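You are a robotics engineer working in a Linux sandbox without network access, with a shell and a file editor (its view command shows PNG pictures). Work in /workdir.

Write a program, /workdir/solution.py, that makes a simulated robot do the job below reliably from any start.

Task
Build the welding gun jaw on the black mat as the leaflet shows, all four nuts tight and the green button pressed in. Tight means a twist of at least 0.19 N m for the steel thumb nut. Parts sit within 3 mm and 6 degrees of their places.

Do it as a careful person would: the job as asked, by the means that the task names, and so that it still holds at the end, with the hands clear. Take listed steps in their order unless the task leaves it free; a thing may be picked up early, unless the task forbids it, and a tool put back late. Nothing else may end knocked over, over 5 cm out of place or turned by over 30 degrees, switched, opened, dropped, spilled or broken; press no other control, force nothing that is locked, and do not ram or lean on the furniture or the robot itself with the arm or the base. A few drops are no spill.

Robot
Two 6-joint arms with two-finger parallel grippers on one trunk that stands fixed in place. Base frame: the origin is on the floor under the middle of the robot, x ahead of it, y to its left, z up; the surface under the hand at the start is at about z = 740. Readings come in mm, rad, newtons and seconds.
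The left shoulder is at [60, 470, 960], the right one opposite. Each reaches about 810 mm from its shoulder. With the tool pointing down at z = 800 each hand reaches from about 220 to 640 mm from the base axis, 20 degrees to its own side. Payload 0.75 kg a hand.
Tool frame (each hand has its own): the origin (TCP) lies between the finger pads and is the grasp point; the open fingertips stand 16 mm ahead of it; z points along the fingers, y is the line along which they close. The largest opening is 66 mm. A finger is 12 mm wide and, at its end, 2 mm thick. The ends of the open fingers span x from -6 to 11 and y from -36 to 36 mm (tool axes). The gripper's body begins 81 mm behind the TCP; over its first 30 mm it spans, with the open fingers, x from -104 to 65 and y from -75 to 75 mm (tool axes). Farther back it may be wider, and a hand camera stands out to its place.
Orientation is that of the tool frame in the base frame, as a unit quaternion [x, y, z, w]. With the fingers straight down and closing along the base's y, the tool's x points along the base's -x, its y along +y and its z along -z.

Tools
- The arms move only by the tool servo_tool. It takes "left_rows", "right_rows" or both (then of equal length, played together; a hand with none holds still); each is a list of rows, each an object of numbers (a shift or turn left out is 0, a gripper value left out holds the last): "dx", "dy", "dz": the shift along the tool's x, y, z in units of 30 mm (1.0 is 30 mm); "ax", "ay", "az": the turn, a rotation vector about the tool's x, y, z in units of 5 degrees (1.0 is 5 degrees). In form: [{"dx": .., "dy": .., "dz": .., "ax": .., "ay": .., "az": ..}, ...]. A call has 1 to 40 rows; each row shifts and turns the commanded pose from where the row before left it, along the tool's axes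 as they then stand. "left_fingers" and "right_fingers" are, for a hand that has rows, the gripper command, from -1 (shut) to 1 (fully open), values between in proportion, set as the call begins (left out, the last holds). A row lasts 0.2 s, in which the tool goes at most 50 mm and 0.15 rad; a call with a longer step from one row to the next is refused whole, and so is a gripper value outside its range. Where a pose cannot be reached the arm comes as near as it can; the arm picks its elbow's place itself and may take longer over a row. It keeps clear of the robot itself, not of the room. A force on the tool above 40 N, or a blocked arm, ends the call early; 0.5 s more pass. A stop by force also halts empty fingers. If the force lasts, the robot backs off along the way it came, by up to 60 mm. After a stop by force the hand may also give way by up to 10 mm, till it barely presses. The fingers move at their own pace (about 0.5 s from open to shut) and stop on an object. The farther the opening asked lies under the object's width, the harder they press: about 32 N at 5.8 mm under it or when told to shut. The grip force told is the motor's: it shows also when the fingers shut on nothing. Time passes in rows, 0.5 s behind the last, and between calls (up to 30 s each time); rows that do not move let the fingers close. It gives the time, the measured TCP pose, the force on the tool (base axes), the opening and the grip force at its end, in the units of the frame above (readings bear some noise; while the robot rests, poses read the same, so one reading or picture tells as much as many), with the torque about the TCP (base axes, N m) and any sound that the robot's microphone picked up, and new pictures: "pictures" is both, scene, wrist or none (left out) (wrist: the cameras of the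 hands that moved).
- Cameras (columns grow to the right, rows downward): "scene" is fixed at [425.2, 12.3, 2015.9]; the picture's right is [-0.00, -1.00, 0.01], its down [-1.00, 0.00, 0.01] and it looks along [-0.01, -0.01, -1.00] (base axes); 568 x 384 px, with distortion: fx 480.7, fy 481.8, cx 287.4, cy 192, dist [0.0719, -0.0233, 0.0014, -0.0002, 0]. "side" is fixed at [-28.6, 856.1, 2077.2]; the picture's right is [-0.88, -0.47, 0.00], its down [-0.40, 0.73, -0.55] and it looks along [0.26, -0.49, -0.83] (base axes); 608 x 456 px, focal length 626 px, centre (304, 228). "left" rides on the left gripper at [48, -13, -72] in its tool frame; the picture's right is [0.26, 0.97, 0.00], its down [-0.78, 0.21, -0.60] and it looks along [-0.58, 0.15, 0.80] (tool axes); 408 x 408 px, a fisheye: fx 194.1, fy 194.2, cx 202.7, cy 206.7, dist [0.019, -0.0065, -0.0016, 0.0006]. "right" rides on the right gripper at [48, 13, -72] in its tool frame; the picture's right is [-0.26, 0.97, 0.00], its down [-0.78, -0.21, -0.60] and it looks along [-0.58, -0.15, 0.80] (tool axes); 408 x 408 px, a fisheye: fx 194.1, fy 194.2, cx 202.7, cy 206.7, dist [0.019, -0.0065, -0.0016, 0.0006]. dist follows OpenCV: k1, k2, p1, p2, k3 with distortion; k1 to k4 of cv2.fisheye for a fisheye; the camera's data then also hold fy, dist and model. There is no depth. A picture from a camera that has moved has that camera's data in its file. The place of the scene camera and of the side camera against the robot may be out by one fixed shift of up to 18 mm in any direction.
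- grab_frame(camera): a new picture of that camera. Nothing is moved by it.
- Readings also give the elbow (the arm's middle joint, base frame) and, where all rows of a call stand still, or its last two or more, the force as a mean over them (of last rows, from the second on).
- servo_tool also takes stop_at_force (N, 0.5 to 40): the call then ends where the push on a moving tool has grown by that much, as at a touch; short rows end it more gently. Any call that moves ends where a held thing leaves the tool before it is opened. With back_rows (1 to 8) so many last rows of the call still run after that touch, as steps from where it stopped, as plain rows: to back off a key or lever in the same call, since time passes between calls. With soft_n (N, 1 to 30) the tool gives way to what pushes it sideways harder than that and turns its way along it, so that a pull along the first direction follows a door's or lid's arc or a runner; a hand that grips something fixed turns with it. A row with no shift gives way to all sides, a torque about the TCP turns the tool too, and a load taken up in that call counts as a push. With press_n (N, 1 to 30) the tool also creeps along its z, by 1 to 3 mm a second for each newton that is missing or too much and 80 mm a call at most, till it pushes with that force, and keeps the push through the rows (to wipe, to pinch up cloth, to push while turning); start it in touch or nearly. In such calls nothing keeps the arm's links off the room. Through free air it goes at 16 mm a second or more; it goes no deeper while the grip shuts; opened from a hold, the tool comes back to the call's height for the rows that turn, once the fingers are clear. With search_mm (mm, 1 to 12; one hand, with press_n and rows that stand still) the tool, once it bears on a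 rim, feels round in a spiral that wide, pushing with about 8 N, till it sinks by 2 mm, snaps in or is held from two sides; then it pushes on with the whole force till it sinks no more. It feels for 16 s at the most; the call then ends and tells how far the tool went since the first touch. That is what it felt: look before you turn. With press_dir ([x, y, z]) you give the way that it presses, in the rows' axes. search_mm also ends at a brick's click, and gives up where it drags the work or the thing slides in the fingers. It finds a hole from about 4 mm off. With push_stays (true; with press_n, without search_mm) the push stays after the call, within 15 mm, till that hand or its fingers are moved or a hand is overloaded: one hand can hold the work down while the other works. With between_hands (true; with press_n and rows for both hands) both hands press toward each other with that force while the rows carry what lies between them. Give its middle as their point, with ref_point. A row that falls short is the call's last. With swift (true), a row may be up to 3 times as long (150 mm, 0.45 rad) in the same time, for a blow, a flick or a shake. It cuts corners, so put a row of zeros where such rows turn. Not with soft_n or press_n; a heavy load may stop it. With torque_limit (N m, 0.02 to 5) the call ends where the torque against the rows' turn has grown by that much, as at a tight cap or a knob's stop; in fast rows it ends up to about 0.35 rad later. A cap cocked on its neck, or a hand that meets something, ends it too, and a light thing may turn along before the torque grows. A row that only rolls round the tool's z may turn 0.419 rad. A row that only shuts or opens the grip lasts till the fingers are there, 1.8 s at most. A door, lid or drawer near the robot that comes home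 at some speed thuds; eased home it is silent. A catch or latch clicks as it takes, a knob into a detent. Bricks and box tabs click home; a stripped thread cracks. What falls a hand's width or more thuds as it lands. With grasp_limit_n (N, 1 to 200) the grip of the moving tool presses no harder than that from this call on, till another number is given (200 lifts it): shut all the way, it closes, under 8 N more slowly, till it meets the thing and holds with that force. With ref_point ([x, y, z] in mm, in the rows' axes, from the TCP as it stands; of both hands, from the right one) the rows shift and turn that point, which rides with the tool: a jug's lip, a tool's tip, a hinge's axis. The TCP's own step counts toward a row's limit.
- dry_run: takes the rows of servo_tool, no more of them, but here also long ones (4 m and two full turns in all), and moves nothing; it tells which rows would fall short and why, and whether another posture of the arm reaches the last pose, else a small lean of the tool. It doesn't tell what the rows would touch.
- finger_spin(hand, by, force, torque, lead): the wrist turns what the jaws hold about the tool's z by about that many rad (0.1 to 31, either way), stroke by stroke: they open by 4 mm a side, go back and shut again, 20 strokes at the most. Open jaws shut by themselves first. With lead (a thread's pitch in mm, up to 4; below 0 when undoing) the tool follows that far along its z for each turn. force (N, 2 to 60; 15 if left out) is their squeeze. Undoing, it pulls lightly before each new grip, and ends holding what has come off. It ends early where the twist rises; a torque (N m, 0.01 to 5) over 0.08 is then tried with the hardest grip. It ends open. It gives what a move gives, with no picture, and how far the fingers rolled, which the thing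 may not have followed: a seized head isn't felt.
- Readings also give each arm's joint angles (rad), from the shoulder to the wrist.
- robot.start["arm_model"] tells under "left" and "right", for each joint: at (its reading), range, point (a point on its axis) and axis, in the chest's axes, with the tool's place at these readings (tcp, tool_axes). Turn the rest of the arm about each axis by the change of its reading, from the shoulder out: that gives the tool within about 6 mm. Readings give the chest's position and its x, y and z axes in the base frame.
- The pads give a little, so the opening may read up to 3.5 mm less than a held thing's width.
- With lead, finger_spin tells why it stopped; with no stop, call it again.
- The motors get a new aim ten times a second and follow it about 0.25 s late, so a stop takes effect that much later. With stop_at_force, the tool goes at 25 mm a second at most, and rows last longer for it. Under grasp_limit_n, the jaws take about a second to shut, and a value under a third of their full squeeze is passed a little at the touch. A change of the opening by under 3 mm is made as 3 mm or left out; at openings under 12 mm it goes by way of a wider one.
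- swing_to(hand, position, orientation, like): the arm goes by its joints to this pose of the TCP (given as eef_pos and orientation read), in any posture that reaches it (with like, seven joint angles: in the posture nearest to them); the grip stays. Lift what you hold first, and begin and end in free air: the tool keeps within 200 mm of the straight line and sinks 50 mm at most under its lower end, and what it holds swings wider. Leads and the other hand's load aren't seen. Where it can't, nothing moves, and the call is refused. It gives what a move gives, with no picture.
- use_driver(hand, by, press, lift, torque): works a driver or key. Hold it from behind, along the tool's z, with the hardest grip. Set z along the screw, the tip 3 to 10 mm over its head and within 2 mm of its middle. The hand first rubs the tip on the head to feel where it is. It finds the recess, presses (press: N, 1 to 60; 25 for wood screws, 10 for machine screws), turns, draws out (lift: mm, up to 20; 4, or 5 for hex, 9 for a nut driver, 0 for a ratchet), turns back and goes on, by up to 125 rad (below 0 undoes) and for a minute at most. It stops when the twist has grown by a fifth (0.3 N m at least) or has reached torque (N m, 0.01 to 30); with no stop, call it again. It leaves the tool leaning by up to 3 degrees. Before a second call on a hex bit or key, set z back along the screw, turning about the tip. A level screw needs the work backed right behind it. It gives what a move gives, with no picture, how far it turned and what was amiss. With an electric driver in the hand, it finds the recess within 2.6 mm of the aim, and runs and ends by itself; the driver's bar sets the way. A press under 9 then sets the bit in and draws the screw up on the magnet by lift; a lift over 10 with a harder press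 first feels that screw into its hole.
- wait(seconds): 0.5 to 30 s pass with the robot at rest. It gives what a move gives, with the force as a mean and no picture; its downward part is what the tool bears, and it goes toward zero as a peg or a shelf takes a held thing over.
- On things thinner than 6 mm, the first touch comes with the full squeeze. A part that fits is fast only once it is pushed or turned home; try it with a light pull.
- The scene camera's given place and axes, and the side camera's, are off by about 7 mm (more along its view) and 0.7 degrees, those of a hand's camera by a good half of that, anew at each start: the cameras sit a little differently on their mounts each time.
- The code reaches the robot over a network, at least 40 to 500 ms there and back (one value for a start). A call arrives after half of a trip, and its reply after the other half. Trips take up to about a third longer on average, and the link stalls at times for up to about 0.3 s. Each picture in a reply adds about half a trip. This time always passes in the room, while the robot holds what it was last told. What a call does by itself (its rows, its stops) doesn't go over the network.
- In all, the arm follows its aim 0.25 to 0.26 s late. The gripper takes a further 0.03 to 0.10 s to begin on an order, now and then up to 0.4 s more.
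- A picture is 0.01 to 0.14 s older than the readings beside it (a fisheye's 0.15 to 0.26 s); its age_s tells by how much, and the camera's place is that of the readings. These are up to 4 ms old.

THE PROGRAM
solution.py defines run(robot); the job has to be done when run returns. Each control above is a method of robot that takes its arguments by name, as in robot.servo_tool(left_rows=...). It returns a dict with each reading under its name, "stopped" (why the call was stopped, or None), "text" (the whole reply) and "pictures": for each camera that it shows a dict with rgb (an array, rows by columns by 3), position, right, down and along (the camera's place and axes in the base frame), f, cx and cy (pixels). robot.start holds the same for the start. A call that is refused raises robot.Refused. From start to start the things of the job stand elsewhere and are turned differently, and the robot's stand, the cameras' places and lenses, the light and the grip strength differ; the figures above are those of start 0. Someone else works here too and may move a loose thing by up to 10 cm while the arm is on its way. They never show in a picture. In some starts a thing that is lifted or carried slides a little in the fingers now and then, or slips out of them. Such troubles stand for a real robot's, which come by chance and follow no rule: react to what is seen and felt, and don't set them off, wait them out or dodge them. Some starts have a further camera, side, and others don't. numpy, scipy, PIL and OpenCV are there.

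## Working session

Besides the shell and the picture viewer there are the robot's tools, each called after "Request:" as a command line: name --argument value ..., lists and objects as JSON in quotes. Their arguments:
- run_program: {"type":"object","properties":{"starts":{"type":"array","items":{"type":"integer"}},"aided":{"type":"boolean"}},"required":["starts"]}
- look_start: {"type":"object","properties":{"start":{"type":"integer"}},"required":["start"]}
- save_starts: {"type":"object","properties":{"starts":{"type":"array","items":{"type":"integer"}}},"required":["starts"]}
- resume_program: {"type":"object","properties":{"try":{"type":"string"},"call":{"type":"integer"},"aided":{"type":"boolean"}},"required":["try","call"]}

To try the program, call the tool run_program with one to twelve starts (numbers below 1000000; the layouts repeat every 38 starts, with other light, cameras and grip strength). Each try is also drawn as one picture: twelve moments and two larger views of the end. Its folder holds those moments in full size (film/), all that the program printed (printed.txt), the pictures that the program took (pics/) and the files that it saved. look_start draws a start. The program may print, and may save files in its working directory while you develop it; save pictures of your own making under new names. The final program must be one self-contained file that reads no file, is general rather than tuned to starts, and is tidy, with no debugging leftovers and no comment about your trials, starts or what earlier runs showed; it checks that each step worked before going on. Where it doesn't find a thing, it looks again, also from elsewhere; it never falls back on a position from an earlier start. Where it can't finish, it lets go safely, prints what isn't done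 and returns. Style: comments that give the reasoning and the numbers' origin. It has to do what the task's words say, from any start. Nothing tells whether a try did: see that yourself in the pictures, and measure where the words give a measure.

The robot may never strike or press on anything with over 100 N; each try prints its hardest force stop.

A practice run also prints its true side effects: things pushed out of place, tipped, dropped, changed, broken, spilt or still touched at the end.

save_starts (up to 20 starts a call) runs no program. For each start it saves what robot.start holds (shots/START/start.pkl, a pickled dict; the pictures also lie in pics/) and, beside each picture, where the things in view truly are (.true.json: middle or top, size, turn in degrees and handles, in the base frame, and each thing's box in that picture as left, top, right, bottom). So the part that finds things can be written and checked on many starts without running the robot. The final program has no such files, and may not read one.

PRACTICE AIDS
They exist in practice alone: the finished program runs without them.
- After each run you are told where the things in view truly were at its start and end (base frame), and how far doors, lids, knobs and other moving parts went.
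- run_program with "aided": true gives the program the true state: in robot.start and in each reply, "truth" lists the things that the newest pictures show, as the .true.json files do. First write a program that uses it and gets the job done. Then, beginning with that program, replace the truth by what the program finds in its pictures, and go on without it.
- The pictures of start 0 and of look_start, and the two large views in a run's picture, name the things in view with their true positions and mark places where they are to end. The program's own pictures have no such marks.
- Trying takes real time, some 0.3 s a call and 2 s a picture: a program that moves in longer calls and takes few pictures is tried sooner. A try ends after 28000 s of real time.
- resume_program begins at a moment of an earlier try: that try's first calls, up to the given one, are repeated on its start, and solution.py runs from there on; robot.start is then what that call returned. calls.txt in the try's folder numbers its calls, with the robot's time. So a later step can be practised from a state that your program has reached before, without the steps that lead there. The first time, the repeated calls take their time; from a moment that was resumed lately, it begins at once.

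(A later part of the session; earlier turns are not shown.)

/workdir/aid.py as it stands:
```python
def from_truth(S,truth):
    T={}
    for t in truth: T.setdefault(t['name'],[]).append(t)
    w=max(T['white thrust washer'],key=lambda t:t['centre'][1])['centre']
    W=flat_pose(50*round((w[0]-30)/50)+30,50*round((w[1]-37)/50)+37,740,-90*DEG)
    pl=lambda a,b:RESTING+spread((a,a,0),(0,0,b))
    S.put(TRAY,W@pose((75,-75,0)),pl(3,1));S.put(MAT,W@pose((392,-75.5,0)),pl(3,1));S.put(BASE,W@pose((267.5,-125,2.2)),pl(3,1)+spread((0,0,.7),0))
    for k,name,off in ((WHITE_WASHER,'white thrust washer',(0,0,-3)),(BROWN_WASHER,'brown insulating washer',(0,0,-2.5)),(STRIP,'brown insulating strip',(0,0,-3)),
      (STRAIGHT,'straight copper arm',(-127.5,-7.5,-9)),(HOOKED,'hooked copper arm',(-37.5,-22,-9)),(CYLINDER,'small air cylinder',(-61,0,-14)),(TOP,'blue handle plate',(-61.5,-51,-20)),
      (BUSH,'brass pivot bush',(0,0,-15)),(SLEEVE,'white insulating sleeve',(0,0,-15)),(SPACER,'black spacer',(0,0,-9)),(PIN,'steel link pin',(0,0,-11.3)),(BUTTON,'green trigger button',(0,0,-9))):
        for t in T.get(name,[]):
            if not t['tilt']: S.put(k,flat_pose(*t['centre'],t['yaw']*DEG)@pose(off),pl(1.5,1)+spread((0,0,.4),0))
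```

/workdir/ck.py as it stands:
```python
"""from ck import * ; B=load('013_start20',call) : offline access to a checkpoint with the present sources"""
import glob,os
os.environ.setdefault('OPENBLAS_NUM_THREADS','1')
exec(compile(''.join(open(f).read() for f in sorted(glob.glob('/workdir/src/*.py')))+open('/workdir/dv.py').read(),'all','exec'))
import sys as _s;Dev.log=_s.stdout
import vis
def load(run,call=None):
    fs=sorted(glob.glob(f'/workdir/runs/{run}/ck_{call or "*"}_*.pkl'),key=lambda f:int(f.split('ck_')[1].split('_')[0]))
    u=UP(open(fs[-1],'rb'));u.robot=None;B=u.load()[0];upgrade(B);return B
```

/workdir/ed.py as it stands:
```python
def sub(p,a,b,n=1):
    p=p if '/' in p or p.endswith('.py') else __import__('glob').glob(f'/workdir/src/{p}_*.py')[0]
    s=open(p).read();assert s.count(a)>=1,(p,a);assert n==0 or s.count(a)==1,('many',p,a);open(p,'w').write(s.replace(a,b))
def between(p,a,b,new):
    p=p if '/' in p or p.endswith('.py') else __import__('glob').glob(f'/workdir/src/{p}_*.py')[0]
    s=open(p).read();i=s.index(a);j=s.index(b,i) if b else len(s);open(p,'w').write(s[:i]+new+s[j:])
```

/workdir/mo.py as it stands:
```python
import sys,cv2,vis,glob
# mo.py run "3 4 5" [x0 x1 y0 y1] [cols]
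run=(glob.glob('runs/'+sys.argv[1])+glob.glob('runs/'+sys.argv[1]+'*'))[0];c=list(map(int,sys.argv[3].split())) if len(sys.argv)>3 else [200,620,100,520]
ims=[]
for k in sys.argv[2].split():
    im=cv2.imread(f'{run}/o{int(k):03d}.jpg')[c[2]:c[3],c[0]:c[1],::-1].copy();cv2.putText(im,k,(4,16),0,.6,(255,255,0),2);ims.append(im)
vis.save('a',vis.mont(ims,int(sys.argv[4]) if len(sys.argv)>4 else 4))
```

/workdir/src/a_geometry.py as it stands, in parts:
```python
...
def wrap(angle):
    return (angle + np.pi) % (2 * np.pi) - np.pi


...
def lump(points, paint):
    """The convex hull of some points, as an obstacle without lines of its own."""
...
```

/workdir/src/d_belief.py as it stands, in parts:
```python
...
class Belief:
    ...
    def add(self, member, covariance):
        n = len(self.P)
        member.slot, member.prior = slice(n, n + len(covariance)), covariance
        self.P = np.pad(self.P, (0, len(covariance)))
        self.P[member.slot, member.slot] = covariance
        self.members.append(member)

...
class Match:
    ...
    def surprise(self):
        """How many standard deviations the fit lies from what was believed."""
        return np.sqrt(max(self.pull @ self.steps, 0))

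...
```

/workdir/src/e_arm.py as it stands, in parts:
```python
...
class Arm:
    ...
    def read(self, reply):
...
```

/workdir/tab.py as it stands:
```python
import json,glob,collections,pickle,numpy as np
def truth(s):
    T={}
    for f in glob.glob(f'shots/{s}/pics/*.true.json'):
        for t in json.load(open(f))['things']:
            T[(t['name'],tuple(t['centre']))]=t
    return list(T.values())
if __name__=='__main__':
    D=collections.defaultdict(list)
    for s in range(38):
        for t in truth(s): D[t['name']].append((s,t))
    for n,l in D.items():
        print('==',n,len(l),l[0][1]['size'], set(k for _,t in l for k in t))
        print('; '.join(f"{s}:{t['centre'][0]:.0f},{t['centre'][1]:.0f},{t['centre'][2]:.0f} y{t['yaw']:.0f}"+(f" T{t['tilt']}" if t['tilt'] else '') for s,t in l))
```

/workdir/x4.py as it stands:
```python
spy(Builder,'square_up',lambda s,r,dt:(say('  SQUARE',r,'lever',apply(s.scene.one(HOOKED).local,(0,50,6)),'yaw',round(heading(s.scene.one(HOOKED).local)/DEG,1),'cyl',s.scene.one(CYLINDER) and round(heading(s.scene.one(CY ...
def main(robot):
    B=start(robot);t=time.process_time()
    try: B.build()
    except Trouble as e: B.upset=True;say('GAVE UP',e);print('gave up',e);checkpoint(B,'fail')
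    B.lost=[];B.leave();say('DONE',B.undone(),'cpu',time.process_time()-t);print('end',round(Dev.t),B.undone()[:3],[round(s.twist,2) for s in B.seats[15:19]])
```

```bash
cd /workdir && ls src && wc -l src/* && grep -n "wrap(\|lump(\|ConvexHull\|corners" src/* | head -30; grep -n "% 256" src/*
```

```text
a_geometry.py
b_camera.py
c_parts.py
d_belief.py
e_arm.py
f_eyes.py
g_finder.py
h_planner.py
i_hands.py
j_build.py
k_main.py
   266 src/a_geometry.py
   155 src/b_camera.py
   131 src/c_parts.py
   226 src/d_belief.py
   331 src/e_arm.py
   122 src/f_eyes.py
   558 src/g_finder.py
   281 src/h_planner.py
   360 src/i_hands.py
   686 src/j_build.py
    12 src/k_main.py
  3128 total
src/a_geometry.py:6:from scipy.spatial import ConvexHull
src/a_geometry.py:25:def wrap(angle):
src/a_geometry.py:129:    """The solid between two level, convex, anticlockwise rings of corners."""
src/a_geometry.py:191:def lump(points, paint):
src/a_geometry.py:193:    faces = ConvexHull(points).equations * [1, 1, 1, -1]
src/a_geometry.py:196:    piece.corners = np.array(points, float)
src/a_geometry.py:217:        self.cloud = np.vstack([skin[:, :3], self.creases[:, :3]] + [getattr(p, "corners", np.zeros((0, 3))) for p in pieces])
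src/a_geometry.py:222:        """Distance to the nearest solid, below zero inside (an underestimate off corners)."""
src/g_finder.py:121:        """The corners of the bench top as far as it shows."""
src/g_finder.py:123:        corners = self.places(cv2.convexHull(np.argwhere(wood).astype(np.int32))[:, 0])
src/g_finder.py:124:        return np.c_[corners, np.full(len(corners), TABLE)]
src/g_finder.py:251:        self.bench = None  # the corners of the bench top
src/h_planner.py:10:            cloud = apply(T, np.vstack([piece.skin[:, :3], piece.creases[:, :3], getattr(piece, "corners", piece.skin[:, :3])]))
src/b_camera.py:134:        flat = np.vstack([flat, np.zeros((-count % 256 or 0, 2), np.float32)]).reshape(-1, 256, 2)
```

```bash
cd /workdir && sed -n 20,32p src/a_geometry.py; sed -n 186,226p src/a_geometry.py; sed -n 1,16p src/h_planner.py; grep -n "lump\|wrap" *.py | head -20
```

```text
def unit(v):
    v = np.asarray(v, float)
    return v / (norm(v)[..., None] + 1e-12)


def wrap(angle):
    return (angle + np.pi) % (2 * np.pi) - np.pi


def rot(v):
    return cv2.Rodrigues(np.asarray(v, float))[0]


    faces = ((z1, Z), (z0, -Z)) if through else ((z1, Z),)
    creases = [columns((x, y, z) + diameter / 2 * out, np.cross(Z, out), n, n) for z, n in faces]
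    return Piece("hole", creases=creases, bore=(x, y, z0, z1, diameter / 2))


def lump(points, paint):
    """The convex hull of some points, as an obstacle without lines of its own."""
    faces = ConvexHull(points).equations * [1, 1, 1, -1]
    _, first = np.unique(np.round(faces, 4), axis=0, return_index=True)
    piece = Piece(paint, faces[first])
    piece.corners = np.array(points, float)
    return piece


class Shape:
    def __init__(self, *pieces):
        self.pieces = pieces
        self.bores = [p.bore for p in pieces if p.bore]
        self.creases = np.vstack([p.creases for p in pieces])
        self.limbs = np.vstack([p.limbs for p in pieces])
        self.crease_piece = np.concatenate([np.full(len(p.creases), i) for i, p in enumerate(pieces)])
        self.limb_piece = np.concatenate([np.full(len(p.limbs), i) for i, p in enumerate(pieces)])
        solids = [p.planes for p in pieces if p.planes is not None]
        most = max(map(len, solids))
        self.planes = np.array([np.vstack([s, np.repeat(s[:1], most - len(s), 0)]) for s in solids])
        skin = np.vstack([p.skin for p in pieces])
        paint = np.concatenate([np.full(len(p.skin), p.paint, object) for p in pieces])
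        bare = self.depth(skin[:, :3] + 0.8 * skin[:, 3:]) > 0
        for x, y, _, _, radius in self.bores:
            bare &= norm(skin[:, :2] - (x, y)) > radius + 0.7
        self.skin, self.paint = skin[bare], paint[bare]
        self.cloud = np.vstack([skin[:, :3], self.creases[:, :3]] + [getattr(p, "corners", np.zeros((0, 3))) for p in pieces])
        self.middle = (self.cloud.min(0) + self.cloud.max(0)) / 2
        self.radius = norm(self.cloud - self.middle).max()

    def depth(self, points):
        """Distance to the nearest solid, below zero inside (an underestimate off corners)."""
        heights = points @ self.planes[..., :3].reshape(-1, 3).T - self.planes[..., 3].ravel()
        return heights.reshape(len(points), *self.planes.shape[:2]).max(2).min(1)

    def sunk(self, points, depth):


# ----------------------------------------------------------------------------------------------
# Planning: where the gripper has room, how to hold a part, and how to get it from here to there
# ----------------------------------------------------------------------------------------------
def draw_heights(heights, corner, shape, T):
    """Raises a map of 1 mm cells to the upper side of a shape."""
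    for piece in shape.pieces:
        if piece.planes is not None:
            cloud = apply(T, np.vstack([piece.skin[:, :3], piece.creases[:, :3], getattr(piece, "corners", piece.skin[:, :3])]))
            low, high = (np.clip(np.rint(end[:2] - corner).astype(int) + pad, 0, heights.shape) for end, pad in ((cloud.min(0), -5), (cloud.max(0), 6)))
            x, y = np.ogrid[low[0]:high[0], low[1]:high[1]]
            top, bottom = np.inf, -np.inf
            for plane in piece.planes:
                n = T[:3, :3] @ plane[:3]
                level = (plane[3] + n @ T[:3, 3] - n[0] * (x + corner[0]) - n[1] * (y + corner[1])) / (n[2] if abs(n[2]) > 1e-4 else 1e-4)
built.py:25:def wrap(angle):
built.py:191:def lump(points, paint):
solution.py:25:def wrap(angle):
solution.py:191:def lump(points, paint):
t18.py:9:            out.append(f"{th.kind.name[:5]} {th.share:.2f} e{norm(p-tr['centre']):.0f} y{wrap(heading(th.T)-tr['yaw']*DEG)/DEG:.0f} t{angle_between(th.T[:3,2],Z)/DEG:.0f}")
```

```bash
cd /workdir && cat > unused.py <<'EOF'
import ast,re,sys,glob
src=''.join(open(f).read() for f in sorted(glob.glob('src/*.py')))
t=ast.parse(src)
names=set()
for n in ast.walk(t):
    if isinstance(n,(ast.FunctionDef,ast.ClassDef)): names.add(n.name)
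for n in t.body:
    if isinstance(n,ast.Assign):
        for tg in n.targets:
            for m in ast.walk(tg):
                if isinstance(m,ast.Name): names.add(m.id)
    if isinstance(n,(ast.Import,ast.ImportFrom)):
        for a in n.names: names.add(a.asname or a.name)
for n in ast.walk(t):
    if isinstance(n,ast.Attribute) and isinstance(n.ctx,ast.Store): names.add(n.attr)
for k in sorted(names):
    c=len(re.findall(r'\b'+re.escape(k)+r'\b',src))
    if c<=1 and not k.startswith('__'): print(k,c)
EOF
python3 unused.py
```

```text
lump 1
surprise 1
wrap 1
```

```bash
cd /workdir && grep -n "surprise" src/* dv.py x4.py sim.py; grep -n "wrap" dv.py x4.py sim.py
```

```text
src/d_belief.py:216:    def surprise(self):
dv.py:67:    m=v.steadied;say(f'   o{Dev.n} {arm.side[0]}',m and f'{m.share():.2f} s{m.surprise():.1f} n{len(m.sightings)}',f'F{arm.force} w{arm.width:.1f} z{arm.T[2,3]:.0f}',f'cpu{dt:.1f}');overlay(s.scene,v)
```

```bash
cd /workdir && sed -n 205,226p src/d_belief.py; sed -n 1,12p src/a_geometry.py; sed -n 60,70p dv.py
```

```text
                self.support.append((weights @ (clarity * (abs(miss) < 1.2)), weights.sum()))
            self.pull = np.linalg.solve(np.eye(size) + self.H @ self.C, self.b)
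            self.steps = self.C @ self.pull
            self.lay()
        return self

    def share(self, *things):
        """The share of the lines (of some things, or of all) that have a clear edge on them."""
        found, total = np.sum([s for s, (_, t, _) in zip(self.support, self.sightings) if t in things or not things], 0)
        return found / (total + 1e-9)

    def surprise(self):
        """How many standard deviations the fit lies from what was believed."""
        return np.sqrt(max(self.pull @ self.steps, 0))

    def keep(self):
        PA = self.belief.P @ self.A.T
        P = self.belief.P - PA @ np.linalg.solve(np.eye(len(self.C)) + self.H @ self.C, self.H) @ PA.T
        self.belief.P = (P + P.T) / 2
        self.belief.absorb(PA @ self.pull)
        for view, thing, _ in self.sightings:
            view.used.add(thing)
import itertools
from collections import namedtuple

import cv2
import numpy as np
from scipy.spatial import ConvexHull

# ----------------------------------------------------------------------------------------------
# Rigid motions. Lengths are mm, angles rad, poses 4 x 4 matrices.
# ----------------------------------------------------------------------------------------------
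X, Y, Z = np.eye(3)
DEG = np.pi / 180
    def g(self,*a,**k):
        if before: before(self,*a,**k)
        t=time.process_time();r=f(self,*a,**k)
        if after: after(self,r,time.process_time()-t,*a,**k)
        return r
    setattr(cls,name,g)
def _look(s,v,dt,arm,unsure=None):
    m=v.steadied;say(f'   o{Dev.n} {arm.side[0]}',m and f'{m.share():.2f} s{m.surprise():.1f} n{len(m.sightings)}',f'F{arm.force} w{arm.width:.1f} z{arm.T[2,3]:.0f}',f'cpu{dt:.1f}');overlay(s.scene,v)
spy(Hands,'look',_look)
spy(Finder,'identify',lambda s,r,dt,*a,**k:setattr(s,'answers',r))
spy(Hands,'track',lambda s,r,dt,t,*a,**k:(r<.7) and say(f'   track {t.kind.name} {r:.2f}'))
```

```bash
cd /workdir && cp -r src src_bak10 && cat > p3.py <<'EOF'
from ed import *
sub('a','from scipy.spatial import ConvexHull\n','')
sub('a','''def wrap(angle):
    return (angle + np.pi) % (2 * np.pi) - np.pi


''','')
between('a','def lump(points, paint):','class Shape:','')
sub('a','''np.vstack([skin[:, :3], self.creases[:, :3]] + [getattr(p, "corners", np.zeros((0, 3))) for p in pieces])''','np.vstack([skin[:, :3], self.creases[:, :3]])')
sub('h',''', piece.creases[:, :3], getattr(piece, "corners", piece.skin[:, :3])]))''',', piece.creases[:, :3]]))')
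sub('b','-count % 256 or 0','-count % 256')
sub('d','''    def surprise(self):
        """How many standard deviations the fit lies from what was believed."""
        return np.sqrt(max(self.pull @ self.steps, 0))

''','')
EOF
cat ed.py; python3 p3.py; sed -i 's/s{m.surprise():.1f}/s{np.sqrt(max(m.pull@m.steps,0)):.1f}/' dv.py; sed -n 180,190p src/a_geometry.py; grep -n "surprise\|wrap(" dv.py x4.py sim.py ck.py mo.py; python3 mk.py dv.py x4.py && python3 -c "import solution" && timeout 500 python3 sim.py 2 6 11 | tail -8
```

```text
def sub(p,a,b,n=1):
    p=p if '/' in p or p.endswith('.py') else __import__('glob').glob(f'/workdir/src/{p}_*.py')[0]
    s=open(p).read();assert s.count(a)>=1,(p,a);assert n==0 or s.count(a)==1,('many',p,a);open(p,'w').write(s.replace(a,b))
def between(p,a,b,new):
    p=p if '/' in p or p.endswith('.py') else __import__('glob').glob(f'/workdir/src/{p}_*.py')[0]
    s=open(p).read();i=s.index(a);j=s.index(b,i) if b else len(s);open(p,'w').write(s[:i]+new+s[j:])
    out = circle(Z, max(12, int(np.pi * diameter / 2.5 + 0.37)))
    faces = ((z1, Z), (z0, -Z)) if through else ((z1, Z),)
    creases = [columns((x, y, z) + diameter / 2 * out, np.cross(Z, out), n, n) for z, n in faces]
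    return Piece("hole", creases=creases, bore=(x, y, z0, z1, diameter / 2))


class Shape:
    def __init__(self, *pieces):
        self.pieces = pieces
        self.bores = [p.bore for p in pieces if p.bore]
        self.creases = np.vstack([p.creases for p in pieces])
built
6 [410 214] 4str:via slide-45,45,0l 8str:via 9cyl:via 12pla:via 15nut:via,l38 17nut:via,l38 18nut:via,l45 27s
11 [469 209] 4str:via slide-31,39,-12l 8str:via 9cyl:via 12pla:via 17nut:arc105 17s
```

```bash
cd /workdir; for d in runs/047_*; do echo $d $(stat -c '%w %y' $d/log.txt | cut -c12-19,48-55) $(ls -t $d/*.pkl 2>/dev/null | tail -1 | xargs stat -c %y | cut -c12-19); done
```

```text
runs/047_start1 00:29:5001:27:02 00:29:50
runs/047_start10 00:29:4801:41:51 00:29:48
runs/047_start13 00:29:0401:18:50 00:29:04
runs/047_start19 00:29:5101:18:07 00:29:51
runs/047_start21 00:29:3901:27:17 00:29:39
runs/047_start25 00:29:2101:20:25 00:29:21
runs/047_start28 00:29:0901:24:32 00:29:09
runs/047_start3 00:29:2801:19:27 00:29:28
runs/047_start32 00:29:4301:16:45 00:29:43
runs/047_start37 00:28:5401:16:32 00:28:54
runs/047_start4 00:29:4701:29:38 00:29:47
runs/047_start9 00:29:3900:45:48 00:29:39
```

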